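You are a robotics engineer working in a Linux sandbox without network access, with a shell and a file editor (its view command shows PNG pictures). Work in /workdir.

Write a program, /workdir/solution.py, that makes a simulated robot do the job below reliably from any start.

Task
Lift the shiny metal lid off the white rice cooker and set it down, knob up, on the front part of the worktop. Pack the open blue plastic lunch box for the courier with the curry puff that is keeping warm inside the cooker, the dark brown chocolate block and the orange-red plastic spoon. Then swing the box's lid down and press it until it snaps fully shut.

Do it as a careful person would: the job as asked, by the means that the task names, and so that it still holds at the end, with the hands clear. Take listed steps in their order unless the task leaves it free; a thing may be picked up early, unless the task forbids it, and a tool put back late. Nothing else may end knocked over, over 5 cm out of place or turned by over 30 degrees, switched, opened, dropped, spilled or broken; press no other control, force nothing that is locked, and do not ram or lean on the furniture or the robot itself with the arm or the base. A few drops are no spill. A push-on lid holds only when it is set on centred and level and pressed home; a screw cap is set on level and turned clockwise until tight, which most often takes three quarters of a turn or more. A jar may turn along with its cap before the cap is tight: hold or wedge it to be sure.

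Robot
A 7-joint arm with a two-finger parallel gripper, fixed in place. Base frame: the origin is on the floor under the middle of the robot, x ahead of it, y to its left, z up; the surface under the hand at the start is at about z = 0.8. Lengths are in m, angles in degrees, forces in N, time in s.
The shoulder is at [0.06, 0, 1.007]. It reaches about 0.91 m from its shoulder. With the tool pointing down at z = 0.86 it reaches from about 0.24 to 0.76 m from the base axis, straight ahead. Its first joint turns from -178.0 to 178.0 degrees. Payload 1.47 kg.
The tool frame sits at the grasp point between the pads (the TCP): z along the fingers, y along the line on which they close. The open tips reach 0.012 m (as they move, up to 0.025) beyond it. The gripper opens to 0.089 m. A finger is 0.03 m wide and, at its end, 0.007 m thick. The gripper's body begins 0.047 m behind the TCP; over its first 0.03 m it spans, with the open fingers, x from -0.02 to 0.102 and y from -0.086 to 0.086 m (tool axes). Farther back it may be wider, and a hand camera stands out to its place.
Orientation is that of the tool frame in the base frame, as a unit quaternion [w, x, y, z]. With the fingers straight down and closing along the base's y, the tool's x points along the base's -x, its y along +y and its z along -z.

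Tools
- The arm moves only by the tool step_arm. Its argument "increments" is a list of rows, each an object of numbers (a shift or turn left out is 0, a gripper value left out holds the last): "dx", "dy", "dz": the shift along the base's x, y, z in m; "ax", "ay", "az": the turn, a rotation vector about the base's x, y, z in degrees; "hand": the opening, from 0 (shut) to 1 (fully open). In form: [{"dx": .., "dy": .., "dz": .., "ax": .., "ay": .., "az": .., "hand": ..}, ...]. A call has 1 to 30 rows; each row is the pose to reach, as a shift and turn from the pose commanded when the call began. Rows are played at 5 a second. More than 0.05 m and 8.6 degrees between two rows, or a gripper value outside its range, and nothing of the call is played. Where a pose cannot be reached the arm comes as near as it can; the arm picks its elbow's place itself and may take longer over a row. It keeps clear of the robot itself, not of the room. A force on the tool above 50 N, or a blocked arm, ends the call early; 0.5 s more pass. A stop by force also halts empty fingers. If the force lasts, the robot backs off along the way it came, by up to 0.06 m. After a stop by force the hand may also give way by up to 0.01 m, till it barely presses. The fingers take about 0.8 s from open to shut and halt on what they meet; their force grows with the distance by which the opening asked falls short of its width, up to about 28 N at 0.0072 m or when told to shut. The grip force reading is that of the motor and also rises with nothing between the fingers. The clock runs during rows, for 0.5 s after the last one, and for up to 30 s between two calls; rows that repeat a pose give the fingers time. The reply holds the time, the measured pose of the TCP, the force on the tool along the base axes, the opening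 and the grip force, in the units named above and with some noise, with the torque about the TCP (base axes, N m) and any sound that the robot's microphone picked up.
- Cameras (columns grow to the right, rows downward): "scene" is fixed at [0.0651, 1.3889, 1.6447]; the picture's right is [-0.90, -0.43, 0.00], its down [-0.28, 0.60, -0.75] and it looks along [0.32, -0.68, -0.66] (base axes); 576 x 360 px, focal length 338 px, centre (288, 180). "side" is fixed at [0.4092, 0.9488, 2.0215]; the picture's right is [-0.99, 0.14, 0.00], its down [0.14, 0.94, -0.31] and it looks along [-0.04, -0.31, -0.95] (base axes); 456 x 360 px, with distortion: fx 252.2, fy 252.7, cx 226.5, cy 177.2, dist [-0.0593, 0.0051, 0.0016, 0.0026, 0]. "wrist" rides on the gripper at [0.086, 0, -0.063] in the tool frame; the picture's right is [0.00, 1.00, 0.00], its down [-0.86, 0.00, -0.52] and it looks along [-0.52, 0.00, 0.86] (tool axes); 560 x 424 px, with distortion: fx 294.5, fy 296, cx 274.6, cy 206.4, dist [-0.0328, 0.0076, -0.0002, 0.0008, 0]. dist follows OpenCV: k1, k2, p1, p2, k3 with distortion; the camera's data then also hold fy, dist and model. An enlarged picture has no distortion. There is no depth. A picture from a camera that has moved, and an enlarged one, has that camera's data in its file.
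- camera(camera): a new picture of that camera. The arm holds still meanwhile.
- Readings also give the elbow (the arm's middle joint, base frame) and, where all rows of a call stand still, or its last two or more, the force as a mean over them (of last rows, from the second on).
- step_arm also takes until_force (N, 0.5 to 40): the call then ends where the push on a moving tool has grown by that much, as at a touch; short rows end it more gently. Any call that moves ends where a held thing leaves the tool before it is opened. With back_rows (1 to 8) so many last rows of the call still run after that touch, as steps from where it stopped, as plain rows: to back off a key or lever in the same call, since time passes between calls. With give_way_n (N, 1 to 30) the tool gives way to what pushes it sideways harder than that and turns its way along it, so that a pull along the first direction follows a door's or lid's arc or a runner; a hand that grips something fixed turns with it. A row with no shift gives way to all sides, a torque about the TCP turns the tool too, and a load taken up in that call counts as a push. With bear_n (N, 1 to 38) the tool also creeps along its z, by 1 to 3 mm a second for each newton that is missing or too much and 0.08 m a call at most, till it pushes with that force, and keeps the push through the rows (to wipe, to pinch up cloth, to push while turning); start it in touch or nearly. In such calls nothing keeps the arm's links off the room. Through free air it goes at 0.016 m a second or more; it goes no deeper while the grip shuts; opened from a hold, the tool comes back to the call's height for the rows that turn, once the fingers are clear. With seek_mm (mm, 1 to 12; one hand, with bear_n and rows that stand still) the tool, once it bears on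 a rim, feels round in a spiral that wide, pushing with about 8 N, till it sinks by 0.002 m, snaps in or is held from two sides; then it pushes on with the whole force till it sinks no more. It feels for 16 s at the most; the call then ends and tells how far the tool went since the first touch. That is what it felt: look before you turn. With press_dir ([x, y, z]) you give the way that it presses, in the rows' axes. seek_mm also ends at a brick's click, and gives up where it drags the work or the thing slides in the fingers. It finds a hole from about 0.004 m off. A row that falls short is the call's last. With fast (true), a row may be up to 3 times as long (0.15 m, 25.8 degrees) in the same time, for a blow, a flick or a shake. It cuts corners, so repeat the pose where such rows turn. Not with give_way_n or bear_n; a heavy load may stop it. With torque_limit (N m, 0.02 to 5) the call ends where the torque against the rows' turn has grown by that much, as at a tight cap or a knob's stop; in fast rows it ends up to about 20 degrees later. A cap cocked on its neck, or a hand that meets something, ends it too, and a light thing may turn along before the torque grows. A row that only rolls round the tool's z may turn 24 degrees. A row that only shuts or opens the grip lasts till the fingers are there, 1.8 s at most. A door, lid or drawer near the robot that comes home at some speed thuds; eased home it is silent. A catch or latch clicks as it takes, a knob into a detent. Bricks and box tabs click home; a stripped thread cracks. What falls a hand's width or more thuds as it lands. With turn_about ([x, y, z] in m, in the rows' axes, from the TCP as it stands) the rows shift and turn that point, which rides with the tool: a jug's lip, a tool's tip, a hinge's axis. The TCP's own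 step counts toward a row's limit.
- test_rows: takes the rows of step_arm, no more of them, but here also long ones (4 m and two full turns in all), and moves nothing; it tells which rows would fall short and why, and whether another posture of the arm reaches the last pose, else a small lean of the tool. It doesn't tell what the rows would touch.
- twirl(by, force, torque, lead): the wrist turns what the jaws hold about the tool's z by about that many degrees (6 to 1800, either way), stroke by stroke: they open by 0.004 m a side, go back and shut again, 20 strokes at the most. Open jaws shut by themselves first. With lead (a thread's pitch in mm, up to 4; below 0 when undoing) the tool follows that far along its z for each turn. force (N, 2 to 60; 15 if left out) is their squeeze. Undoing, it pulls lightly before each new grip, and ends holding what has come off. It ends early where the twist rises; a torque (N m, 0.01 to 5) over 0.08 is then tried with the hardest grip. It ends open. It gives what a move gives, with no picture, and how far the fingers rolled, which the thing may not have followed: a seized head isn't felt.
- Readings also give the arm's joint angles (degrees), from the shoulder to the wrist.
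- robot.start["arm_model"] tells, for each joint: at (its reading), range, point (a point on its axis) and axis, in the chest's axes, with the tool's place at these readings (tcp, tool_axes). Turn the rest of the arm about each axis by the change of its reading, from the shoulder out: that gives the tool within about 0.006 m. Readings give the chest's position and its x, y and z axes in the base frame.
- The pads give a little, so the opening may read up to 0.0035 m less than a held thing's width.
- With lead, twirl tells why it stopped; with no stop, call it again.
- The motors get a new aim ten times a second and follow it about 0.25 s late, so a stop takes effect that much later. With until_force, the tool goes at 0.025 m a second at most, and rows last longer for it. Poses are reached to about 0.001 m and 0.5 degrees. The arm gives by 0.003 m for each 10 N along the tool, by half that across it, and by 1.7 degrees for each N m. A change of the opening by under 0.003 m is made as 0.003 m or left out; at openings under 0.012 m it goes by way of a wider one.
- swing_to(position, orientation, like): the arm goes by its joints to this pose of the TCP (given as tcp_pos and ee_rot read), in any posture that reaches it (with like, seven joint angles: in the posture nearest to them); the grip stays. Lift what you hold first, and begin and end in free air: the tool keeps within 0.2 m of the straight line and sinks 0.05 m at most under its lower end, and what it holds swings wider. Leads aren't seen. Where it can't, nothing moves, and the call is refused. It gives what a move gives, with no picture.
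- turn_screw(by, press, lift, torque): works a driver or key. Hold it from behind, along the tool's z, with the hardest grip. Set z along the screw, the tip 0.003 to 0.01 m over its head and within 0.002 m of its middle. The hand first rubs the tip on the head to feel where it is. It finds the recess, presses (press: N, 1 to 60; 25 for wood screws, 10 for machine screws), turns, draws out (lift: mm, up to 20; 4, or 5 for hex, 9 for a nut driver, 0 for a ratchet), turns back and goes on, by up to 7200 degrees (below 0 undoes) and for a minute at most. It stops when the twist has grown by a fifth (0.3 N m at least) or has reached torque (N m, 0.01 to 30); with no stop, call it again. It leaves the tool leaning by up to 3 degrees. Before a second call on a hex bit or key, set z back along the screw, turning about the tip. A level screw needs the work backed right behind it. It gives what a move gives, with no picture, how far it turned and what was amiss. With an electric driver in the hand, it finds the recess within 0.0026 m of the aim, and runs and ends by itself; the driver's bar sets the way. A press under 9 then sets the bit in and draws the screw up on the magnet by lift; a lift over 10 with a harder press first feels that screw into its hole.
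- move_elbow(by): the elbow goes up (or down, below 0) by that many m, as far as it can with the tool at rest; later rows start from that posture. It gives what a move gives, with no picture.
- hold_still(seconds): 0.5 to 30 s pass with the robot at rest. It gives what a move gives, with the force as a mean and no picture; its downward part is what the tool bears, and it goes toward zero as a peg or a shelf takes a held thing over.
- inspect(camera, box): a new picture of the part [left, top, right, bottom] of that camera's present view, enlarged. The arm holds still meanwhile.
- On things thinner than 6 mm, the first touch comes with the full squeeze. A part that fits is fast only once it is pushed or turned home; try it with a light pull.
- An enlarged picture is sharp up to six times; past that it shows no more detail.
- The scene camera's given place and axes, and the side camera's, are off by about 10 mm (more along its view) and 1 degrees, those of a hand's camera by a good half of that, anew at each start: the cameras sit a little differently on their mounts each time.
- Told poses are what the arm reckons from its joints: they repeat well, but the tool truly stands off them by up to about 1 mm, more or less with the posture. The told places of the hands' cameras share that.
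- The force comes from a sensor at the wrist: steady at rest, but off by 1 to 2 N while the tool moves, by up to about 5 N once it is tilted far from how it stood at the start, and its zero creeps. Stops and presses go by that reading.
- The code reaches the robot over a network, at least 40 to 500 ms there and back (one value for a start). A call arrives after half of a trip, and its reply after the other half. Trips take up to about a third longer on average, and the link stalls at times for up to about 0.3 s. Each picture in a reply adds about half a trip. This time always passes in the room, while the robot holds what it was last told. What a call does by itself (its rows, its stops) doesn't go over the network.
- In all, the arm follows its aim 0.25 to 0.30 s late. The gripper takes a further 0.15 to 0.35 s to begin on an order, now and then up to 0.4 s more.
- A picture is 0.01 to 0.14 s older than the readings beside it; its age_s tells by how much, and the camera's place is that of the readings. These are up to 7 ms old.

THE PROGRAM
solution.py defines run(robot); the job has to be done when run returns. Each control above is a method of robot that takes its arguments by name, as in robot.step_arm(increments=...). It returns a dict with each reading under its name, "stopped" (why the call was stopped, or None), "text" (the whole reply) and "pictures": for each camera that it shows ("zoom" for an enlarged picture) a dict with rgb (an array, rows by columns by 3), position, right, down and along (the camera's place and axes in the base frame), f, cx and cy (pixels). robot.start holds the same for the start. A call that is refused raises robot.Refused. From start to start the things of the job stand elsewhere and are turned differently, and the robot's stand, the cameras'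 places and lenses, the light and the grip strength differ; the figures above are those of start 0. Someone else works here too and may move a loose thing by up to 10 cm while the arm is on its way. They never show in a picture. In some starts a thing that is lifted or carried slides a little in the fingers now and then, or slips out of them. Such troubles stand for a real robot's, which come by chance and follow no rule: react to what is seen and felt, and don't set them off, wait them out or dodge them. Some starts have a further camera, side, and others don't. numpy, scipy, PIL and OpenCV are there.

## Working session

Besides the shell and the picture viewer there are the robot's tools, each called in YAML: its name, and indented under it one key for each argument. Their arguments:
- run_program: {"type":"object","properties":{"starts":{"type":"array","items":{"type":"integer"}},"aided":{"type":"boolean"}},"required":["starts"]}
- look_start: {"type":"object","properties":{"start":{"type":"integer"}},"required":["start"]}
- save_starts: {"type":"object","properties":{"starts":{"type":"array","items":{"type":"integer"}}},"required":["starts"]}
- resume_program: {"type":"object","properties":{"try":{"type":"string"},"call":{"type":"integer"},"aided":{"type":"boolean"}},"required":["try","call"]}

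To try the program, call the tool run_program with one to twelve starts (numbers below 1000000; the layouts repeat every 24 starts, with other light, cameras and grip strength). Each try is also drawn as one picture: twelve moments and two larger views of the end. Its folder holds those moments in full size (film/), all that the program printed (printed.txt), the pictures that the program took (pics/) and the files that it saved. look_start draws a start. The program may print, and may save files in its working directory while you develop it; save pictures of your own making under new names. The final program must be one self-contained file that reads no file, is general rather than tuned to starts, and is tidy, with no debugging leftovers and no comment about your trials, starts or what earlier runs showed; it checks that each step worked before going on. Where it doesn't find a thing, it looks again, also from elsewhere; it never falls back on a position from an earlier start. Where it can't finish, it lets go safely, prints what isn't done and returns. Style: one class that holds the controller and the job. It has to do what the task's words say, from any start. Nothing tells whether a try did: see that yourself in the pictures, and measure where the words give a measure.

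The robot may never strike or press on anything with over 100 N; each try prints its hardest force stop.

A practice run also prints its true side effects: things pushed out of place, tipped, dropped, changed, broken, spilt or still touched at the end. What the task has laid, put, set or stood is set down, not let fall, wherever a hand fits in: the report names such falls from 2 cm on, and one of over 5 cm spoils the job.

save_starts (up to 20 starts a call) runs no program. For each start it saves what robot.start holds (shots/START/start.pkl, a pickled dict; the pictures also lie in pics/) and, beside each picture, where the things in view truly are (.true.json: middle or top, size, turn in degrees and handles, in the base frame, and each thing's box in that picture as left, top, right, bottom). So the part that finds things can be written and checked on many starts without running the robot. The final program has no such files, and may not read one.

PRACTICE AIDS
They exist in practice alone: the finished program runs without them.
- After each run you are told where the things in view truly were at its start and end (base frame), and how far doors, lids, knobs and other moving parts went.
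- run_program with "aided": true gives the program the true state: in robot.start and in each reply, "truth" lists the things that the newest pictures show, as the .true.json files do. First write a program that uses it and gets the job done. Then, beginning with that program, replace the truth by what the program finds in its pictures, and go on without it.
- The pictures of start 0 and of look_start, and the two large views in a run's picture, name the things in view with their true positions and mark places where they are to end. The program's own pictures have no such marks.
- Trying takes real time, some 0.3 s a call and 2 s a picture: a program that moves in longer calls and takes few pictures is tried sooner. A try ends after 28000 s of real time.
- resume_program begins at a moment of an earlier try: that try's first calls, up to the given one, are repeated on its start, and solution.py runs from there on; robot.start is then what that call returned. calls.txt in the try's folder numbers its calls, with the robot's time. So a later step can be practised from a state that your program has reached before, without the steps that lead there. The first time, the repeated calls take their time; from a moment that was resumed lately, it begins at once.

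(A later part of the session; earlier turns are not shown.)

```bash
cd /workdir && ls && wc -l src/* && cat build.sh && cat src/e_job.py
```

```text
__pycache__
base.py
build.sh
colours.pkl
data.py
dropper.py
ed.py
exp.py
exp1.py
exp_head.py
exp_spoon.py
fake.py
final_2a3783d0.py
final_57ffd47b.py
g.py
inbox.py
items.pkl
label.py
lay.py
log.txt
mont.py
mounts.pkl
off.py
offpics.py
old_sol.py
pics
pk.py
px.pkl
rep.sh
runs
sh.py
shots
showmap.py
solution.py
src
src_57ffd47b
src_v1
src_v2
src_v3
start0
t1.py
t2.py
t3.py
t4.py
t_171.py
t_175.py
t_askew.py
t_askew2.py
t_box.py
t_bright.py
t_bundle.py
t_cal.py
t_cast.py
t_cast2.py
t_col.py
t_fin.py
t_fshape.py
t_items.py
t_items2.py
t_kin.py
t_lid.py
t_lid2.py
t_light.py
t_mask.py
t_one.py
t_open.py
t_open2.py
t_open3.py
t_proj.py
t_px.py
t_rect.py
t_ring.py
t_room.py
t_rot.py
t_route.py
t_sc.py
t_skew.py
t_spot.py
t_sq.py
t_stat.py
t_tint.py
t_wedge.py
tab.py
two.py
v
vlib.py
  383 src/a_geo.py
  290 src/b_vision.py
  377 src/c_arm.py
  242 src/d_look.py
  254 src/e_job.py
  101 src/x_truth.py
   63 src/y_dev.py
    4 src/z_run.py
 1714 total
#!/bin/bash
# usage: build.sh truth|dev|final
cd /workdir/src
case $1 in
truth) cat a_geo.py c_arm.py e_job.py x_truth.py > ../solution.py;;
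dev) cat a_geo.py b_vision.py c_arm.py d_look.py e_job.py y_dev.py > ../solution.py;;
final) cat a_geo.py b_vision.py c_arm.py d_look.py e_job.py z_run.py > ../solution.py;;
esac
python3 -m py_compile ../solution.py

    # ----------------------------------------------------------- the job

    def is_packed(self, name):
        """Whether an item lies wholly inside the box and low enough for the lid."""
        if name not in self.things:
            return False
        points = into(self.things["box"], np.vstack(solids(name, self.things[name])))
        return prism_distance(points, BOX_HALF - 0.002, 0, BOX_RIM + 0.015).max() < 0

    def is_holding(self, name, width):
        """Whether the fingers press on something of about this width."""
        least = 1 if name == "curry puff" else 5
        slack = 0.005 if name == "spoon" else 0.01
        return self.reply["grasp_force"] > least and abs(self.reply["grip_width"] - width) < slack

    def line_up(self, name):
        """Bring the open fingers close over a thing, looking at it on the way. Gives the grasp."""
        for _ in range(5):
            plan = self.plan_knob_grasp() if name == "lid" else self.plan_grasp(name)
            if plan.cost > UNSAFE:
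                self.find(name)
                continue
            thing = self.things[name]
            pos, rot = plan.pose
            self.travel(pos - rot[:, 2] * HOVER, rot)
            self.grip(plan.width + GRASPS[name].spare)
            for close in (False, True):
                seen = self.spot(name)
                if not seen or has_moved(thing, self.things[name], 0.012, 12 * DEG):
                    break
                pos, rot = carried(plan.pose, thing, self.things[name])
                if close:
                    return pos, rot, plan.width
                if not self.follow([(pos - rot[:, 2] * 0.056, rot)], 0.005, until_force=6):
                    raise RuntimeError(f"the hand met something over the {name}")
            self.withdraw()
            if not seen:
                self.find(name)
        raise RuntimeError(f"could not line up on the {name}")

    def pick(self, name):
        """Take a thing and lift it off its footing."""
        pos, rot, width = self.line_up(name)
        self.failed_grasps[name].append(azimuth(rot[:, 0]))
        propped = self.things[name].at[2] > BOX_FLOOR + 0.004
        end = pos - UP * (0 if name != "spoon" else 0.01 if propped else 0.004)
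        self.follow([(pos - rot[:, 2] * 0.04, rot), (end, rot)], 0.005, until_force=3.5)
        if self.pos[2] - pos[2] > (0.012 if name == "lid" else 0.004):
            raise RuntimeError(f"the hand met something over the {name}")
        if name == "curry puff":
            self.squeeze(width)
        elif name == "chocolate":
            self.grip(width - 0.006)
        elif name == "lid":
            self.grip(0, give_way_n=4)
        else:
            self.grip(0)
        if not self.is_holding(name, width):
            raise RuntimeError(f"missed the {name}")
        self.failed_grasps[name].clear()
        self.load = as_load(name, self.things.pop(name), (self.pos, self.rot), width)
        if name == "lid":
            self.shift(UP * 0.03, 0.01)
            if self.pos[2] > POT_RIM + LID_HEIGHT:
                self.shift(-self.inward * 0.05, 0.02)
        else:
            self.shift(-rot[:, 2] * 0.012, 0.006)
        self.check_load()

    def check_load(self):
        """Make sure that the load is still there, and tighten a grip on the puff that has gone slack."""
        if self.load.name == "curry puff" and 0.7 < self.reply["grasp_force"] < 2.9:
            self.grip(self.opening - SMALLEST_GRIP_STEP)
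        if not self.is_holding(self.load.name, self.load.width):
            raise RuntimeError(f"lost the {self.load.name}")

    def set_down(self, pose, place):
        """Lower what is held until it stands, then let go and back away."""
        pos, rot = pose
        self.go((pos + UP * CARRY_HEIGHT, rot), pace=0.02)
        for _ in range(2):
            touched = self.touch(pos - UP * 0.02, rot, 2.5)
            self.check_load()
            if self.pos[2] - pos[2] < 0.005:
                break
        if self.pos[2] - pos[2] > 0.024 or not touched:
            self.go((pos + UP * CARRY_HEIGHT, rot), pace=0.02)
            raise RuntimeError(f"found no footing for the {self.load.name}")
        load, self.load = self.load, None
        self.things[load.name] = place
        self.grip(self.reply["grip_width"] + RELEASE_SPARE * (2 if load.name == "lid" else 1))
        clear = self.pos - self.rot[:, 2] * 0.02
        self.go((clear, self.rot), (clear + UP * 0.08, self.rot), pace=0.02)

    def withdraw(self):
        """Back the hand out of where it is, along its fingers."""
        inside = "cooker" in self.things and norm(flat(self.pos - self.things["cooker"].at)) < COOKER_RADIUS
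        height = POT_RIM + 0.03 if inside else TABLE + (0.085 if self.load else 0.13)
        if self.pos[2] < height:
            self.follow([(self.pos + self.rot[:, 2] * (height - self.pos[2]) / self.rot[2, 2], self.rot)], 0.02)

    def move_lid(self):
        """Lift the lid off the cooker and stand it on the front part of the worktop."""
        if not self.load:
            if "lid" not in self.things:
                self.find("lid")
            self.pick("lid")
        plan = self.plan_lid_spot(self.load)
        self.travel(plan.pose[0] + UP * CARRY_HEIGHT, plan.pose[1])
        # Should the lid not come to stand here, the next spot has to be another.
        self.room = np.minimum(self.room, norm(GRID - plan.place.at) + 0.05)
        self.set_down(plan.pose, plan.place)
        self.find("lid")
        astray = self.things["lid"].at - plan.place.at
        if norm(astray) > 0.04 or astray[2] > 0.01:
            raise RuntimeError("the lid does not lie where it was put")

    def pack(self, name):
        """Put one item on the floor of the box."""
        if not self.load:
            if name not in self.things:
                self.find(name)
            if self.is_packed(name) and (len(self.failed_grasps[name]) > 3 or self.plan_grasp(name).cost > TIGHT):
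                return
            self.pick(name)
        confirmed = self.has_knocked and self.confirm_box()
        for _ in range(4):
            if self.things["box"].tilt < FLAP_OPEN:
                raise RuntimeError("the box's lid has come down")
            plan = self.plan_packing(name)
            self.withdraw()
            self.check_load()
            self.travel(plan.pose[0] + UP * CARRY_HEIGHT, plan.pose[1])
            if confirmed or self.box_is_in_place():
                return self.set_down(plan.pose, plan.place)
            confirmed = self.confirm_box()
        raise RuntimeError("could not line up on the box")

    def confirm_box(self):
        """Find the box anew and move what is packed along with it. True if it stands where it stood."""
        before, packed = self.things["box"], list(filter(self.is_packed, SIZES))
        self.find("box")
        box = self.things["box"]
        for name in packed:
            item = self.things[name]
            self.things[name] = posed(out_of(box, into(before, item.at)), item.yaw + box.yaw - before.yaw)
        return box.tilt == before.tilt and not has_moved(before, box, 0.01, 6 * DEG)

    def missing_items(self):
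        """Look into the box and name the items that are not in it."""
        self.find("box")
        for name in SIZES:
            if not self.spot(name, self.things["box"].view) and name in self.things:
                self.last_places[name] = self.things.pop(name).at
        return [name for name in SIZES if not self.is_packed(name)]

    def swing_flap(self):
        """Push the box's lid over until it lies on the box."""
        plan = self.plan_swing()
        self.grip(0)
        self.travel(plan.way[0] + UP * 0.07, plan.rot)
        if not self.box_is_in_place():
            if not self.confirm_box():
                raise RuntimeError("the box has moved")
            self.grip(0)
            self.travel(plan.way[0] + UP * 0.07, plan.rot)
        if self.touch(plan.way[0], plan.rot, 3):
            self.shift(UP * 0.06)
            self.find("box")
            raise RuntimeError("the hand met something behind the box")
        self.follow([(pos, plan.rot) for pos in plan.way[1:]], 0.02, until_force=12)
        self.shift(UP * 0.05)
        self.things["box"].tilt = FLAP_AJAR
        self.find("box")
        if self.things["box"].tilt > FLAP_AJAR:
            raise RuntimeError("the box's lid is still up")

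    def snap_flap(self):
        """Press the lid at its catch, harder each time, until it stays down."""
        pos, rot = self.plan_press()
        self.grip(0)
        self.travel(pos + UP * 0.04, rot)
        self.touch(pos + UP * 0.016, rot, 2)
        for force in (18, 28, 38):
            self.touch(pos - UP * 0.02, rot, force, 0.002)
            clicked = "click" in self.reply["text"]
            self.shift(UP * 0.018, 0.006)
            self.touch(pos - UP * 0.006, rot, 2)
            standing = self.pos[2] - pos[2]
            self.shift(UP * 0.008, 0.006)
            if standing < (0.004 if clicked else 0.002):
                self.shift(UP * 0.08)
                return
        raise RuntimeError("the box's lid does not snap shut")

    def close_box(self):
        if self.things["box"].tilt > FLAP_AJAR:
            self.swing_flap()
        self.snap_flap()

    def persist(self, step, *arguments):
        """Run a step; after a mishap, free the hand and try again."""
        for tries_left in reversed(range(8)):
            try:
                return step(*arguments)
            except Exception as mishap:
                print(f"{step.__name__}: {mishap}")
                if not tries_left:
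                    raise
                self.recover()

    def recover(self):
        """Note where a lost load should be looked for, free the fingers and back away."""
        self.note(self.robot.hold_still(seconds=1))
        if self.load and not self.is_holding(self.load.name, self.load.width):
            over_pot = norm(flat(self.pos - self.things["cooker"].at)) < POT_RADIUS
            floor = TABLE if not over_pot else LID_SEAT if self.load.name == "lid" else POT_FLOOR
            self.last_places[self.load.name], self.load = flat(self.pos) + UP * floor, None
        if not self.load and self.reply["grasp_force"] > 1.5 and self.reply["grip_width"] > 0.004:
            self.grip(self.reply["grip_width"] + RELEASE_SPARE)
        self.withdraw()

    def let_go(self):
        """Stand what is still held on whatever is under it and lift the hand clear."""
        if self.load:
            self.touch(self.pos + self.rot[:, 2] * (TABLE - self.pos[2]) / self.rot[2, 2], self.rot, 3)
            self.load = None
            self.grip(self.reply["grip_width"] + RELEASE_SPARE)
        self.withdraw()
        self.follow([(self.pos + UP * np.clip(TRAVEL_HEIGHT - self.pos[2], 0, 0.15), self.rot)])

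    def run(self):
        """Do the job, and shut the box only once all three items are seen in it."""
        to_do = ["set the cooker's lid down"] + [f"pack the {name}" for name in SIZES] + ["shut the box"]
        try:
            self.persist(self.survey)
            self.persist(self.move_lid)
            to_do.pop(0)
            missing = list(SIZES)
            for _ in range(3):
                for name in missing:
                    self.persist(self.pack, name)
                    to_do.remove(f"pack the {name}")
                missing = self.persist(self.missing_items)
                to_do = [f"pack the {name}" for name in missing] + to_do[-1:]
                if not missing:
                    self.persist(self.close_box)
                    to_do = []
                    break
        except Exception as mishap:
            print(f"Giving up: {mishap}")
        self.let_go()
        print("Not done: " + ", ".join(to_do) if to_do else "The lunch box is packed and shut.")
```

```bash
cd /workdir && cat src/d_look.py && cat src/z_run.py
```

```text
    # ----------------------------------------------------------- looking

    def take_picture(self):
        return make_view(self.robot.camera(camera="wrist")["pictures"]["wrist"], (self.pos, self.rot))

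    def develop(self, view):
        """A view with its camera's true place, the pixels that the hand hides and its colour masks."""
        view = remounted(view, *self.mount)
        view.hidden = silhouette(view, [placed(part, *view.tool) for part in finger_parts(self.reply["grip_width"])])
        view.hidden[[0, -1]] = view.hidden[:, [0, -1]] = True
        view.masks = colour_masks(view, self.tint)
        return view

    def look(self):
        return self.develop(self.take_picture())

    def depth(self, points):
        """How far points lie behind the worktop's front edge."""
        return points @ self.inward - self.edge

    def aside(self, points):
        """How far points lie past the cooker, toward the crowded end of the worktop."""
        return (self.things["cooker"].at - points) @ self.open_end

    def footing(self, view, pixel, height):
        """The place on the pot's floor, the box's floor or the worktop under a thing seen at this pixel."""
        in_pot, in_box, on_table = (flat(cast(view, pixel, floor + height)) + UP * floor
                                    for floor in (POT_FLOOR, BOX_FLOOR, TABLE))
        if "cooker" in self.things and norm(flat(in_pot - self.things["cooker"].at)) < POT_RADIUS:
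            return in_pot
        return in_box if np.all(np.abs(into(self.things["box"], in_box)[:2]) < BOX_HALF) else on_table

    def may_lie_at(self, place):
        """Whether a place is within reach, on the worktop and not under the cooker or its lid."""
        covered = any(self.distances(name, place + UP * 0.005) < 0 for name in self.things.keys() & {"lid", "cooker"})
        return norm(place - self.shoulder) < REACH and self.depth(place) > -0.02 and not covered

    def may_be_on_lid(self, name, place):
        """Whether an item was lost near this place, and would touch the lid that lies there on the worktop."""
        lid = self.things.get("lid")
        return (lid is not None and norm(place - lid.at) < LID_RADIUS + SIZES[name][0] / 2
                and name in self.last_places and norm(place - self.last_places[name]) < 0.15)

    def match_item(self, view, name):
        """The best match for an item among the patches of its colour in the open, in the pot or on the lid."""
        colour, hidden = view.masks[name], view.hidden | (grown(view.masks["spoon"], 2) & (name != "spoon"))
        if name == "curry puff":
            mouths = [out_of(self.things["box"], rounded_rectangle(BOX_HALF - 0.004, 0.02, BOX_RIM)),
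                      out_of(self.things["cooker"], ring(POT_RADIUS - 0.003, POT_RIM))]
            colour = colour | (view.masks["yellow"] & silhouette(view, mouths))
        open_ground = view.masks["pale"] | view.masks["box"]
        yaws = np.arange(0, np.pi if name == "chocolate" else 2 * np.pi, np.pi / 4)
        matches = []
        for blob, middle in blobs(colour & ~hidden, 40):
            at = self.footing(view, middle, SIZES[name][2] / 2)
            size = blob.sum() / max(silhouette(view, solids(name, posed(at))).sum(), 1)
            around = grown(blob, 7) & ~grown(blob, 4) & ~hidden
            in_the_open = np.sum(around & open_ground) > 0.45 * np.sum(around)
            on_lid = at[2] == TABLE and self.may_be_on_lid(name, at)
            if 0.25 < size < 3 and (on_lid or (self.may_lie_at(at) and (in_the_open or at[2] == POT_FLOOR))):
                blob = trimmed(view, blob)
                level = fit_level(view, name, blob, hidden, [posed(at, yaw) for yaw in yaws])
                if level and on_lid:
                    level = fit_level(view, name, blob, hidden, [resting_on(self.things["lid"], name, level)])
                matches.append(level)
                if name == "spoon" and level and level.score < 0.88 and level.shown > 0.8:
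                    matches.append(self.match_propped(level, blob))
        return best_of(matches)

    def match_propped(self, level, blob):
        """The spoon lying on other things, if that explains the blob clearly better than lying level."""
        before = self.things.get("spoon")
        propped = fit_propped(level, blob, [before]) if hasattr(before, "view") else None
        if not propped or propped.score < 0.82:
            propped = fit_propped(level, blob, [])
        return propped if propped.score > level.score + 0.05 and propped.at[2] > level.at[2] + 0.008 else None

    def match_box(self, view):
        """The best match for the box, with its lid open or down."""
        matches = []
        for blob, middle in blobs(grown(view.masks["box"], 3, -3), 2500):
            at = cast(view, middle, BOX_RIM) - UP * (BOX_RIM - TABLE)
            guesses = [posed(at - heading(yaw + np.pi / 2) * 0.05, yaw, FLAP_OPEN) for yaw in np.arange(12) * np.pi / 6]
            matches.append(fit_level(view, "box", blob, view.hidden, guesses))
            if "box" in self.things:
                lid_down = posed(at, self.things["box"].yaw, FLAP_AJAR)
                matches.append(fit_level(view, "box", blob, view.hidden, [lid_down]))
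        return best_of(matches)

    def match_lid(self, view):
        """The best match for the upright lid, on the cooker or on the worktop."""
        cooker = flat(self.things["cooker"].at)
        places = [GRID[peak(metal_discs([view], TABLE) * (norm(flat(GRID - cooker)) > COOKER_RADIUS))]]
        if "lid" in self.things and self.things["lid"].at[2] < POT_FLOOR:
            places.append(flat(self.things["lid"].at) + UP * TABLE)
        return best_of([fit_lid(view, cooker + UP * LID_SEAT, COOKER_RADIUS)]
                       + [fit_lid(view, place, 0.04) for place in places])

    def spot(self, name, view=None):
        """Look for a thing and note its pose. False if it is not in plain view."""
        view = view or self.look()
        if name == "curry puff":
            sheet = patch(flat(self.things["cooker"].at) + UP * POT_RIM, POT_RADIUS + 0.11, 0.0015)
            rim = circle_scores([view], sheet, POT_RADIUS)
            if rim.max() > 0.8:
                self.things["cooker"] = posed(sheet[peak(rim)])
        match = (self.match_item(view, name) if name in SIZES
                 else self.match_box(view) if name == "box" else self.match_lid(view))
        if not is_plain(match):
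            return False
        if name == "chocolate" and name in self.things:
            match.yaw = self.things[name].yaw + wrap(2 * (match.yaw - self.things[name].yaw)) / 2
        self.things[name] = match
        return True

    def box_is_in_place(self):
        """Whether the box, seen from close by, stands where it was."""
        view, box = self.look(), self.things["box"]
        blue = grown(view.masks["box"], -2, 2)
        wider = [part[:, None] + block(*[(-0.008, 0.008)] * 3) for part in solids("box", box)]
        allowed = silhouette(view, [part.reshape(-1, 3) for part in wider])
        tray = silhouette(view, [out_of(box, rounded_rectangle(BOX_INNER, 0.02, BOX_RIM))]) & ~view.hidden
        strays = sum(np.sum(blob & ~allowed) for blob, _ in blobs(blue, 2500) if np.any(blob & allowed))
        return strays < 1200 and np.sum(tray & blue) >= 0.3 * np.sum(tray)

    def search_places(self, name):
        """Places at which to look for a thing: where it was last, around the box, then all along the worktop."""
        box = self.things["box"]
        last = self.things[name].at if name in self.things else self.last_places.get(name, box.at)
        in_front, in_reach = np.abs(self.depth(GRID) - 0.2) < 0.1, norm(GRID - self.shoulder) < 0.72
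        free = GRID[(self.headroom > 0.1) & in_front & in_reach & (self.aside(GRID) < MOST_ASIDE)]
        places = [last]
        for place in [box.at, out_of(box, [0, 0.22, TABLE])] + list(free[np.argsort(norm(free - last))][::7]):
            if norm(flat(np.array(places) - place)).min() > 0.17 and on_map(self.headroom, place) > 0:
                places.append(place)
        return places

    def find(self, name):
        """Look down on a thing; where it does not show, look elsewhere and from higher up."""
        if not self.load and self.opening < FULL_OPENING:
            self.grip(FULL_OPENING)
        places = self.search_places(name)
        near = 0.33 if name in ("box", "curry puff") else 0.26
        for place, distance in [(places[0], near)] + [(place, 0.42) for place in places]:
            plan = self.plan_view(place, distance)
            if plan.cost < (UNSAFE if place is places[0] else TIGHT / 2):
                self.travel(*plan.pose)
                if self.spot(name):
                    return
        raise RuntimeError(f"cannot find the {name}")

    def look_around(self, bearing, height, attitudes):
        """Pictures from one place high over the worktop, with the hand at each yaw and pitch."""
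        eye, pictures = flat(self.shoulder) + heading(bearing) * 0.38 + UP * height, []
        for yaw, pitch in attitudes:
            rot = attitude(bearing + yaw * DEG, pitch * DEG)
            self.swing(eye - rot @ self.camera_place, rot)
            pictures.append(self.take_picture())
        return pictures

    def middle_bearing(self, pictures):
        """The bearing halfway between the box and the bare worktop within reach."""
        self.tint = worktop_tint(pictures)
        views = [self.develop(picture) for picture in pictures]
        ways = GRID - self.shoulder
        total = 1e-3 * unit(self.pos - self.shoulder)
        for kind in ("box", "worktop"):
            cells = (votes(views, [grown(view.masks[kind], -4) for view in views]) > 0.5) & (norm(ways) < 0.7)
            total += unit(flat(ways[cells].sum(axis=0))) * min(cells.sum() / 200, 1)
        return azimuth(total)

    def calibrate(self, pictures):
        """Find how the hand's camera truly sits, and with it the box. Gives the corrected views."""
        self.tint, self.mount = worktop_tint(pictures), [mount_shift(pictures), np.zeros(3)]
        matches = [self.match_box(self.develop(picture)) for picture in pictures]
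        best = best_of(matches)
        if not is_plain(best):
            raise RuntimeError("cannot find the box")
        agreeing = [match for match in matches if is_plain(match) and not has_moved(best, match, 0.02, 8 * DEG)]
        self.mount[1], self.things["box"] = mount_twist(agreeing)
        return [self.develop(picture) for picture in pictures]

    def map_clutter(self, views):
        """Map how far each place is from unknown things, low down and at hand height, and find the open end."""
        known = [part for name in self.things.keys() - {"lid", "cooker"} for part in solids(name, self.things[name])]
        covered = [grown(silhouette(view, known), 7) & ~view.hidden for view in views]
        cluttered = [~(view.masks["pale"] | view.hidden | cover) for view, cover in zip(views, covered)]
        from_cooker = flat(GRID - self.things["cooker"].at)
        cooker = norm(from_cooker) < np.where(from_cooker @ self.inward < -0.03, LEVER_REACH + 0.025, COOKER_RADIUS)
        maps = []
        for height in TABLE + np.array([0, 0.06, 0.09]):
            bare = ((votes(views, [view.masks["pale"] for view in views], height) > 0.6)
                    | ((votes(views, covered, height) > 0.5) & (votes(views, cluttered, height) < 0.5)))
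            maps.append(signed_distance(grown(bare | cooker | (self.depth(GRID) < 0.02), 2, -2)))
        self.room, self.headroom = np.min(maps, axis=0), maps[1]
        along = np.cross(UP, self.inward)
        free = (votes(views, [view.masks["worktop"] for view in views]) > 0.5) & (self.headroom > 0.04)
        offsets = from_cooker[free & (np.abs(self.depth(GRID) - LID_DEPTH) < 0.12)] @ along
        self.open_end = along * np.sign(np.sum(offsets[np.abs(offsets) < 0.7]))

    def find_cooker(self, views):
        """Take a close look at the likeliest metal discs in the views until one is the cooker's lid."""
        discs = metal_discs(views, LID_SEAT) * (self.depth(GRID) > 0.1) * (norm(GRID - self.shoulder) < REACH)
        while discs.max() > 0.4:
            at = flat(GRID[peak(discs)]) + UP * LID_SEAT
            self.things["cooker"] = posed(at)
            self.map_clutter(views)
            self.travel(*self.plan_view(at, 0.28).pose)
            if self.spot("lid"):
                self.things["cooker"] = posed(self.things["lid"].at)
                return self.map_clutter(views)
            discs[norm(flat(GRID - at)) < 0.08] = 0
        raise RuntimeError("cannot find the cooker")

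    def survey(self):
        """Calibrate the hand's camera, find the things of the job and map the worktop."""
        self.grip(FULL_OPENING)
        out = flat(self.pos - self.shoulder)
        in_and_up = -unit(out) * excess(norm(out), 0.4) + UP * excess(SURVEY_HEIGHT - 0.05, self.pos[2])
        self.follow([(self.pos + in_and_up, self.rot)])
        self.pictures += self.look_around(azimuth(out), SURVEY_HEIGHT + 0.04, [(0, 24)])
        bearing = self.middle_bearing(self.pictures) + next(self.survey_turns)
        self.pictures += self.look_around(bearing, SURVEY_HEIGHT, [(0, 24), (75, 55), (0, 55), (-75, 55)])
        views = self.calibrate(self.pictures)
        self.inward, self.edge = front_edge(views)
        if self.depth(self.shoulder) > -0.08 or not 0 < self.depth(self.things["box"].at) < 0.4:
            raise RuntimeError("cannot make out the worktop's edge")
        self.find_cooker(views)
        beside_box = self.things["box"].at + self.open_end * 0.3
        overview = self.plan_view(beside_box + self.inward * (LID_DEPTH - self.depth(beside_box)), 0.45)
        if overview.cost < TIGHT / 2:
            self.travel(*overview.pose)
            views.append(self.look())
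        for name in ("chocolate", "spoon"):
            match = best_of([self.match_item(view, name) for view in views])
            if is_plain(match):
                self.things[name] = posed(match.at, match.yaw)
            else:
                self.find(name)
        self.map_clutter(views)
        self.last_places["curry puff"] = flat(self.things["cooker"].at) + UP * POT_FLOOR


def run(robot):
    LunchPacker(robot).run()
```

```bash
cd /workdir && cat src/c_arm.py
```

```text
class LunchPacker:
    """The controller of the arm, what it knows of the room, and the job."""

    def __init__(self, robot):
        self.robot = robot
        self.things, self.last_places, self.failed_grasps, self.load = {}, {}, defaultdict(list), None
        self.mount, self.tint = [np.zeros(3), np.zeros(3)], None
        self.inward = self.edge = self.open_end = self.room = self.headroom = self.way_back = None
        self.survey_turns = cycle(np.array([0, 25, -20, 50]) * DEG)
        self.opening, self.has_knocked = robot.start["grip_width"], False
        self.note(robot.start)
        model = robot.start["arm_model"]
        points, axes = np.array(model["point"]), np.array(model["axis"])
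        hand = np.array(model["tcp"]) - points[5]
        self.shoulder = points[1] + robot.start["chest position"]
        self.upper_arm, self.forearm = norm(points[3] - points[1]), norm(points[5] - points[3])
        self.upper_arm_bend = np.arccos(unit(points[3] - points[1]) @ axes[2])
        self.forearm_bend = np.arccos(unit(points[5] - points[3]) @ axes[4])
        camera = robot.start["pictures"]["wrist"]
        self.pictures = [make_view(camera, (self.pos, self.rot))]
        self.camera_place = (camera["position"] - self.pos) @ self.rot
        self.camera_axis = camera["along"] @ self.rot
        self.hand_length = hand @ axes[6]
        self.wrist_offset = norm(hand - self.hand_length * axes[6])

    # ------------------------------------------------------------ moving

    def note(self, reply):
        self.reply = reply
        self.pos = np.array(reply["tcp_pos"])
        self.rot = Rotation.from_quat(np.roll(reply["ee_rot"], -1)).as_matrix()

    def follow(self, poses, pace=0.035, **guards):
        """Move through the poses in even rows. False if the arm was stopped on the way."""
        start, rows, (pos, rot) = [(self.pos, self.rot)], [], (self.pos, self.rot)
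        for goal, goal_rot in poses:
            twist = Rotation.from_matrix(goal_rot @ rot.T).as_rotvec()
            count = int(max(norm(goal - pos) / pace, norm(twist) / (7 * DEG))) + 1
            rows += [(pos + (goal - pos) * k / count, turn(twist * k / count) @ rot)
                     for k in range(1, count + 1)]
            pos, rot = goal, goal_rot
        for first in range(0, len(rows), 22):
            increments = []
            for pos, rot in rows[first:first + 22]:
                twist = Rotation.from_matrix(rot @ self.rot.T).as_rotvec(degrees=True)
                values = np.r_[pos - self.pos, twist].tolist()
                increments.append(dict(zip(("dx", "dy", "dz", "ax", "ay", "az"), values)))
            self.note(self.robot.step_arm(increments=increments + increments[-1:], **guards))
            reached = np.argmin([norm(pos - self.pos) + 0.1 * np.abs(rot - self.rot).max() for pos, rot in rows])
            self.way_back = (start + rows[:reached])[:-4:-1]
            if self.reply["stopped"]:
                return False
        return True

    def go(self, *poses, pace=0.035):
        """Move through free air. Back away from anything met there, and move slowly from then on."""
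        self.follow(poses, pace / 2 if self.has_knocked else pace)
        presses = norm(self.reply["force"]) > 12
        if self.reply["stopped"] or presses:
            reason = self.reply["stopped"] or "the hand met something on its way"
            self.has_knocked |= "left the tool" not in reason
            if presses or "blocked" in reason:
                self.follow(self.way_back, 0.02)
            raise RuntimeError(reason)
        if norm(self.pos - poses[-1][0]) > 0.008:
            raise RuntimeError("the arm fell short of its aim")

    def shift(self, step, pace=0.035):
        self.go((self.pos + step, self.rot), pace=pace)

    def touch(self, goal, rot, force, pace=0.005):
        """Creep toward the goal. True if the tool met something on the way."""
        return not self.follow([(goal, rot)], pace, until_force=force)

    def grip(self, opening, **options):
        row = {"hand": float(np.clip(opening / FULL_OPENING, 0, 1))}
        self.note(self.robot.step_arm(increments=[row] * 4, **options))
        self.opening = opening

    def squeeze(self, width, force=5.6, stiffness=1450):
        """Close on soft food of about this width until it is held with about this force."""
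        opening = width
        for _ in range(5):
            if self.opening - opening < 0.8 * SMALLEST_GRIP_STEP:
                self.grip(self.opening + 1.5 * SMALLEST_GRIP_STEP)
            self.grip(min(opening, self.opening - SMALLEST_GRIP_STEP))
            self.note(self.robot.hold_still(seconds=0.5))
            lacking = force - self.reply["grasp_force"]
            opening = self.opening - lacking / stiffness
            if lacking < 1.3 or opening < width - 0.014:
                return

    def swing(self, pos, rot):
        """Go to a pose by the joints and arrive with the elbow up; failing that, go straight."""
        quaternion = np.roll(Rotation.from_matrix(rot).as_quat(), 1)
        try:
            self.note(self.robot.swing_to(position=pos.tolist(), orientation=quaternion.tolist(),
                                          like=(self.posture(pos, rot).joints / DEG).tolist()))
        except self.robot.Refused:
            self.follow([(pos, rot)])
        if self.reply["stopped"]:
            raise RuntimeError(self.reply["stopped"])

    def polar(self, pos, rot, wrist_angle):
        """A pose as radius, bearing, yaw and lean, all seen from the shoulder."""
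        out = flat(pos - self.shoulder)
        lean, yaw = lean_and_yaw(spin(-azimuth(out)) @ rot)
        return np.array([norm(out), azimuth(out), wrap(yaw + wrist_angle) - wrist_angle, lean[0], lean[1]])

    def travel(self, pos, rot):
        """Go to a pose by the clearest route, and a low one if the hand carries something."""
        start = self.polar(self.pos, self.rot, self.reply["joint angles"][6] * DEG)
        goal = self.polar(pos, rot, self.posture(pos, rot).joints[6])
        radii = [np.inf] + [radius for radius in (0.5, 0.42, 0.34, 0.28) if radius < max(start[0], goal[0]) - 0.03]
        poses = min((self.plan_route(start, goal, radius, pos[2]) for radius in radii),
                    key=lambda route: route.cost).poses
        legs = np.array_split(np.arange(len(poses)), len(poses) // 16 + 1)
        for leg in legs:
            self.go(*(poses[k] for k in leg))
            if self.load:
                self.check_load()
            if abs(self.reply["joint angles"][2]) > (10 if leg is legs[-1] and not self.load else 28):
                self.swing(*poses[leg[-1]])

    # ---------------------------------------------------------- planning

    def posture(self, pos, rot):
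        """With the elbow up: the wrist's place, the forearm's way and the joint angles."""
        axis, forearm = rot[..., 2], unit(flat(pos - self.shoulder))
        for _ in range(6):
            across = unit(forearm - dot(forearm, axis)[..., None] * axis)
            wrist = pos - self.hand_length * axis - self.wrist_offset * across - self.shoulder
            span = norm(wrist)
            slope = np.arcsin(wrist[..., 2] / span)
            rise = slope - corner_angle(span, self.forearm, self.upper_arm) - self.forearm_bend
            forearm = unit(flat(wrist)) * np.cos(rise)[..., None] + UP * np.sin(rise)[..., None]
        stoop = np.pi / 2 - slope - corner_angle(span, self.upper_arm, self.forearm) - self.upper_arm_bend
        left = unit(np.cross(UP, forearm))
        joints = [azimuth(wrist), stoop, 0 * stoop, np.pi / 2 - rise - stoop,
                  np.arctan2(dot(axis, left), dot(axis, np.cross(left, forearm))), np.arccos(dot(forearm, axis)),
                  np.arctan2(-dot(across, rot[..., 1]), dot(across, rot[..., 0]))]
        return SimpleNamespace(wrist=wrist + self.shoulder, forearm=forearm, joints=np.array(joints))

    def strain(self, pos, rot):
        """A cost for poses near the ends of the arm's reach or of its wrist's ranges."""
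        arm = self.posture(pos, rot)
        wrist, (bend, roll) = arm.wrist - self.shoulder, arm.joints[5:] / DEG
        ahead = dot(wrist, unit(flat(pos - self.shoulder)))
        return (shortfall(0.035, self.upper_arm + self.forearm - norm(wrist)) + shortfall(0.125, ahead)
                + excess(22, bend) ** 2 / 20 + excess(np.abs(roll), 152) ** 2 / 2)

    def distances(self, name, points):
        """Signed distances from points to one of the known things."""
        thing = self.things[name]
        local = into(thing, points)
        if name == "box":
            taper = np.clip((BOX_RIM - local[..., 2:]) / (BOX_RIM - BOX_FLOOR), 0, 1) * 0.011
            outer = prism_distance(local, BOX_HALF - taper, 0, BOX_RIM, 0.02)
            inner = prism_distance(local, BOX_HALF - taper - 0.003, -1, 2, 0.02)
            on_flap = (local - HINGE) @ flap_axes(thing.tilt) + flat(HINGE)
            flap = np.maximum(prism_distance(on_flap, BOX_HALF, 0, FLAP_DEPTH, 0.02),
                              -prism_distance(on_flap, BOX_HALF - 0.009, -1, FLAP_DEPTH - 0.009, 0.02))
            thumb_bar = prism_distance(on_flap + [0, BOX_HALF[1], 0], THUMB_BAR_HALF, 0, 0.02)
            return np.min([np.maximum(outer, -inner), flap, thumb_bar], axis=0)
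        if name == "cooker":
            body = np.minimum(cylinder_distance(local, COOKER_RADIUS, 0, POT_RIM),
                              cylinder_distance(local, LEVER_REACH, 0, LEVER_TOP))
            return np.maximum(body, np.minimum(POT_RADIUS - norm(flat(local)), local[..., 2] - POT_FLOOR + 0.02))
        if name == "lid":
            return np.minimum(cylinder_distance(local, LID_RADIUS, 0, thing.at[2] + dome_height(norm(flat(local)))),
                              cylinder_distance(local, KNOB_RADIUS + 0.008, 0, thing.at[2] + LID_HEIGHT))
        size = SIZES[name]
        return prism_distance(local, size[:2] / 2, 0, thing.at[2] + size[2], size[1] / 3)

    def crowding(self, points, margin, ignore=None):
        """A cost for each set of points that comes near known things, clutter or the robot's foot."""
        low, high = points.reshape(-1, 3).min(axis=0), points.reshape(-1, 3).max(axis=0)
        foot = cylinder_distance(points - flat(self.shoulder), 0.08, 0, self.shoulder[2] + 0.06)
        cost = shortfall(0.02, foot.min(axis=-1))
        cost += 0.1 * shortfall(0.02, on_map(self.headroom, points).min(axis=-1))
        for name, thing in self.things.items():
            apart = norm(flat(np.clip(thing.at, low, high) - thing.at))
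            if name != ignore and apart < (0.22 if name in ("box", "cooker", "lid") else 0.1):
                cost += shortfall(margin, self.distances(name, points).min(axis=-1))
        return cost

    def pose_cost(self, pos, rot, points, margin, ignore=None):
        """The cost of a tool pose for the joints, for these points on the hand and for the forearm."""
        arm = self.posture(pos, rot)
        side = unit(np.cross(UP, arm.forearm))
        underside = np.stack([arm.wrist - arm.forearm * back + side * out - UP * (0.06 - abs(out) / 3)
                              for back in (0, 0.06, 0.12, 0.18) for out in (-0.08, 0, 0.08)], axis=-2)
        body = np.concatenate([placed(points, pos, rot), underside], axis=-2)
        return self.crowding(body, margin, ignore) + self.strain(pos, rot)

    def approach_cost(self, pos, rot, away, points, margin, ignore):
        """The cost of coming down to a hover that lies away from the pose, and on to the pose."""
        way = np.stack([pos + away * share for share in (0, 0.2, 0.45, 0.7, 1)] + [pos + away + UP * 0.05])
        return self.pose_cost(way, np.broadcast_to(rot, way.shape + (3,)), points, margin, ignore).max(axis=0)

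    def plan_route(self, start, goal, radius, end_height):
        """Poses that draw in to the radius, swing across and reach out, no higher than they must."""
        corners = [start] + [np.r_[min(end[0], radius), end[1:]] for end in (start, goal)] + [goal]
        states = [start]
        for a, b in zip(corners, corners[1:]):
            lengths = np.abs(b - a) * [1, max(a[0], b[0]), 0.23, 0.25, 0.25]
            length = max(norm(lengths[:2]), norm(lengths[2:]) + 0.23 * abs(b[1] - a[1]))
            states += list(np.linspace(a, b, int(np.ceil(length / 0.026 - 0.02)) + 1)[1:])
        reach, bearing, yaw, lean_x, lean_y = np.array(states + [goal]).T
        rot = spin(bearing) @ turn(vec(lean_x, lean_y, 0)) @ attitude(yaw)
        heights = np.sort(np.r_[self.pos[2], end_height, TABLE + np.geomspace(0.085, 0.42, 22)])
        pos = flat(self.shoulder) + (heading(bearing) * reach[:, None])[:, None] + UP * heights[:, None]
        rots = np.broadcast_to(rot[:, None], pos.shape + (3,))
        points = outline(self.reply["grip_width"], self.load)
        low_parts = placed(points[points[:, 2] > 0], pos, rots)
        lowest = low_parts[..., 2].min(axis=-1)
        cost = (self.pose_cost(pos, rots, points[points[:, 2] <= 0], 0.026) + 0.3
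                + self.crowding(low_parts, 0.014 if self.load else 0.03))
        if self.load:
            over_edge = excess(0.03, self.depth(pos + apply(rots, self.load.foot)))
            cost += shortfall(BOX_RIM + 0.012, lowest) + 40 * (lowest - TABLE) + 150 * over_edge
        else:
            cost += 60 * excess(TABLE + 0.1, lowest)
        levels, total = cheapest_profile(cost, heights, *np.searchsorted(heights, [self.pos[2], end_height]))
        poses = [(pos[k, level], rot[k]) for k, level in enumerate(levels)]
        return SimpleNamespace(poses=poses + [(vec(*pos[-1, 0, :2], end_height), rot[-1])], cost=total)

    def plan_grasp(self, name):
        """The best tool pose at which to close on an item, and the width to expect."""
        thing, style = self.things[name], GRASPS[name]
        options = []
        for yaw, width in grip_lines(name, thing):
            points = hand_points(width + style.spare)

            def pose(skew, lean, roll, along, yaw=yaw, width=width):
                pitch = np.copysign(np.interp(np.abs(lean), (0, 1), style.pitch), lean)
                return grip_pose(name, thing, attitude(yaw + skew, pitch, roll), width, along)

            def cost(skew, lean, roll, along, pose=pose, points=points):
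                pos, rot = pose(skew, lean, roll, along)
                return (self.approach_cost(pos, rot, -rot[..., 2] * HOVER, points, 0.012, name)
                        + 10 * (skew / style.skew) ** 2 + 15 * (roll / style.roll) ** 2 + 6 * lean ** 2
                        + 1e4 * (along - style.along[1]) ** 2)

            bounds = [(-style.skew, style.skew), (-1, 1), (-style.roll, style.roll), style.along[::2]]
            best, value = search(cost, bounds)
            failures = sum(np.cos(yaw - failed) > 0.9 for failed in self.failed_grasps[name])
            rank = value + 200 * width + 20 * failures
            options.append(SimpleNamespace(pose=pose(*best), width=width, cost=value, rank=rank))
        return min(options, key=lambda option: option.rank)

    def plan_knob_grasp(self):
        """The grasp on the lid's knob that leans so as to reach the best spot for the lid."""
        lid, width = self.things["lid"], 2 * KNOB_RADIUS
        swings = np.array([0, -20, 20, -45, 45]) * DEG
        options = []
        for pitch in (20, 34, 6):
            rot = attitude(azimuth(lid.at - self.shoulder) + swings, pitch * DEG)
            pos = grip_pose("lid", lid, rot, width)[0]
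            costs = self.approach_cost(pos, rot, -rot[..., 2] * HOVER, hand_points(0.07), 0.012, "lid")
            costs += self.strain(pos + UP * 0.06, rot) + 3 * np.abs(swings) + abs(pitch - 20) / 5
            pose = pos[costs.argmin()], rot[costs.argmin()]
            spot = self.plan_lid_spot(as_load("lid", lid, pose, width))
            options.append(SimpleNamespace(pose=pose, width=width, cost=costs.min() + spot.cost))
        return min(options, key=lambda option: option.cost)

    def plan_packing(self, name):
        """The best tool pose at which to let the held item go in the box, and the item's place."""
        box, load = self.things["box"], self.load
        slots, points = np.array(SLOTS[name]), outline(load.width + RELEASE_SPARE * 0.8, load)

        def pose(x, y, yaw):
            rot = spin(box.yaw + yaw) @ load.rot
            return out_of(box, vec(x, y, BOX_FLOOR)) - apply(rot, load.foot), rot

        def cost(x, y, yaw):
            pos, rot = pose(x, y, yaw)
            local = into(box, placed(load.points, pos, rot))
            total = shortfall(0.007, -prism_distance(local, BOX_INNER, -1, 2, 0.015).max(axis=-1))
            if name != "spoon":
                total += 0.3 * shortfall(0, SPOON_LANE - local[..., 1].max(axis=-1))
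            return (total + self.approach_cost(pos, rot, UP * HOVER, points, 0.005, name)
                    + 150 * norm(np.c_[x, y][:, None] - slots).min(axis=-1))

        found = [search(cost, [(-0.07, 0.07), (-0.04, 0.04), (yaw - np.pi / 2, yaw + np.pi / 2)])
                 for yaw in (0, np.pi)]
        (x, y, yaw), value = min(found, key=lambda option: option[1])
        place = posed(out_of(box, [x, y, BOX_FLOOR]), box.yaw + yaw)
        return SimpleNamespace(pose=pose(x, y, yaw), place=place, cost=value)

    def plan_lid_spot(self, load):
        """The roomiest spot in the front part of the worktop at which the lid can be set down."""
        cooker = self.things["cooker"].at
        off_middle, aside = np.abs(self.depth(GRID) - LID_DEPTH), self.aside(GRID)
        usable = (self.room > LID_RADIUS - 0.01) & (off_middle < 0.125) & (aside < MOST_ASIDE)
        if not usable.any():
            raise RuntimeError("no free spot for the lid")
        spots = GRID[usable]
        cost = (shortfall(0.01, self.room - LID_RADIUS) + 120 * excess(0.04, self.room - LID_RADIUS)
                + 20 * off_middle + 450 * excess(off_middle, 0.056)
                + 450 * excess(aside, 0.11) + 30 * excess(-aside, 0.4))[usable]
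        gaps = [norm(flat(spots - cooker)) - COOKER_RADIUS]
        for name in self.things.keys() - {"lid", "cooker"}:
            heights = [0.005, 0.04, 0.13, 0.17] if name == "box" else [0.005]
            gaps.append(self.distances(name, spots[:, None] + vec(0, 0, heights)).min(axis=-1))
        for gap in gaps:
            cost += shortfall(0.018, gap - LID_RADIUS) + 120 * excess(0.08, gap - LID_RADIUS)
        swing = np.repeat(np.array([0, -20, 20, -45, 45]) * DEG, len(spots))
        spots, cost = np.tile(spots, (5, 1)), np.tile(cost, 5) + 3 * np.abs(swing)
        rot = spin(azimuth(spots - self.shoulder) + swing) @ load.rot
        pos = spots - apply(rot, load.foot)
        cost += self.strain(pos, rot) + self.strain(pos + UP * HOVER, rot)
        best = np.argsort(cost)[np.unique(np.geomspace(1, len(cost), 400).astype(int)) - 1]
        cost = cost[best] + self.approach_cost(pos[best], rot[best], UP * HOVER, hand_points(0.06), 0.02, "lid")
        best = best[cost.argmin()]
        return SimpleNamespace(pose=(pos[best], rot[best]), cost=cost.min(), place=posed(spots[best]))

    def plan_swing(self):
        """Tool poses that put the shut fingers behind the box's lid and walk it down."""
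        box = self.things["box"]
        angles = np.r_[box.tilt, np.linspace(box.tilt, 12 * DEG, 14)]
        gaps = np.r_[0.034, np.full(14, 0.006)]
        tips = HINGE + apply(flap_axes(angles), vec(0, -0.115, FLAP_DEPTH + gaps))
        points = hand_points(0)

        def poses(x, yaw, pitch, roll):
            rot = attitude(yaw + azimuth(box.at - self.shoulder), pitch, roll)
            return out_of(box, tips + vec(x, 0, 0)[..., None, :]) - tip_reach(0) * rot[..., None, :, 2], rot

        def cost(x, yaw, pitch, roll):
            pos, rot = poses(x, yaw, pitch, roll)
            total = 40 * (pitch ** 2 + roll ** 2) + 1500 * x ** 2 + 6 * np.sin(azimuth(rot[..., 0]) - box.yaw) ** 2
            for k in (0, 4, 8, 14):
                total += self.pose_cost(pos[:, k], rot, points, 0.02, "box")
                body = into(box, placed(points[points[:, 2] < -0.02], pos[:, k], rot))
                on_flap = (body - HINGE) @ flap_axes(angles[k]) + flat(HINGE)
                total += shortfall(0.008, prism_distance(on_flap, BOX_HALF, 0, FLAP_DEPTH).min(axis=-1))
            return total + self.strain(pos[:, 0] + UP * 0.08, rot)

        found = [search(cost, [(-0.06, 0.06), (yaw - np.pi / 2, yaw + np.pi / 2), (-0.45, 0.45), (-0.45, 0.45)])
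                 for yaw in (-np.pi / 2, np.pi / 2)]
        best, value = min(found, key=lambda option: option[1])
        pos, rot = poses(*best)
        return SimpleNamespace(way=pos, rot=rot, cost=value)

    def plan_press(self):
        """The tool pose at which the shut fingers rest over the catch of the shut box."""
        tip = out_of(self.things["box"], [0, -0.052, HINGE[2] + FLAP_DEPTH])

        def pose(yaw, pitch, roll):
            rot = attitude(yaw, pitch, roll)
            return flat(tip - tip_reach(0) * rot[..., 2]) + vec(0, 0, tip[2] + lowest_tip(rot, 0)), rot

        def cost(yaw, pitch, roll):
            return (self.approach_cost(*pose(yaw, pitch, roll), UP * 0.04, hand_points(0), 0.02, "box")
                    + 100 * (pitch ** 2 + roll ** 2) + np.abs(wrap(yaw - azimuth(self.rot[:, 0]))))

        return pose(*search(cost, [(-np.pi, np.pi), (-0.4, 0.4), (-0.4, 0.4)])[0])

    def plan_view(self, target, distance, slant=12 * DEG):
        """A tool pose from which the hand's camera looks down on the target, clear of the fingers."""
        bearing = azimuth(target - self.shoulder)

        def pose(yaw, pitch, roll):
            rot = attitude(bearing + yaw, pitch, roll)
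            sight = apply(rot, turn([0, slant, 0]) @ self.camera_axis)
            return target - sight * distance - apply(rot, self.camera_place), rot, sight

        def cost(yaw, pitch, roll):
            pos, rot, sight = pose(yaw, pitch, roll)
            return (self.pose_cost(pos, rot, outline(FULL_OPENING, self.load), 0.035)
                    + 200 * (1 + sight[..., 2]) + np.abs(yaw) + 10 * roll ** 2)

        best, value = search(cost, [(-2.2, 2.2), (-10 * DEG, 50 * DEG), (-0.4, 0.4)], 15)
        return SimpleNamespace(pose=pose(*best)[:2], cost=value)
```

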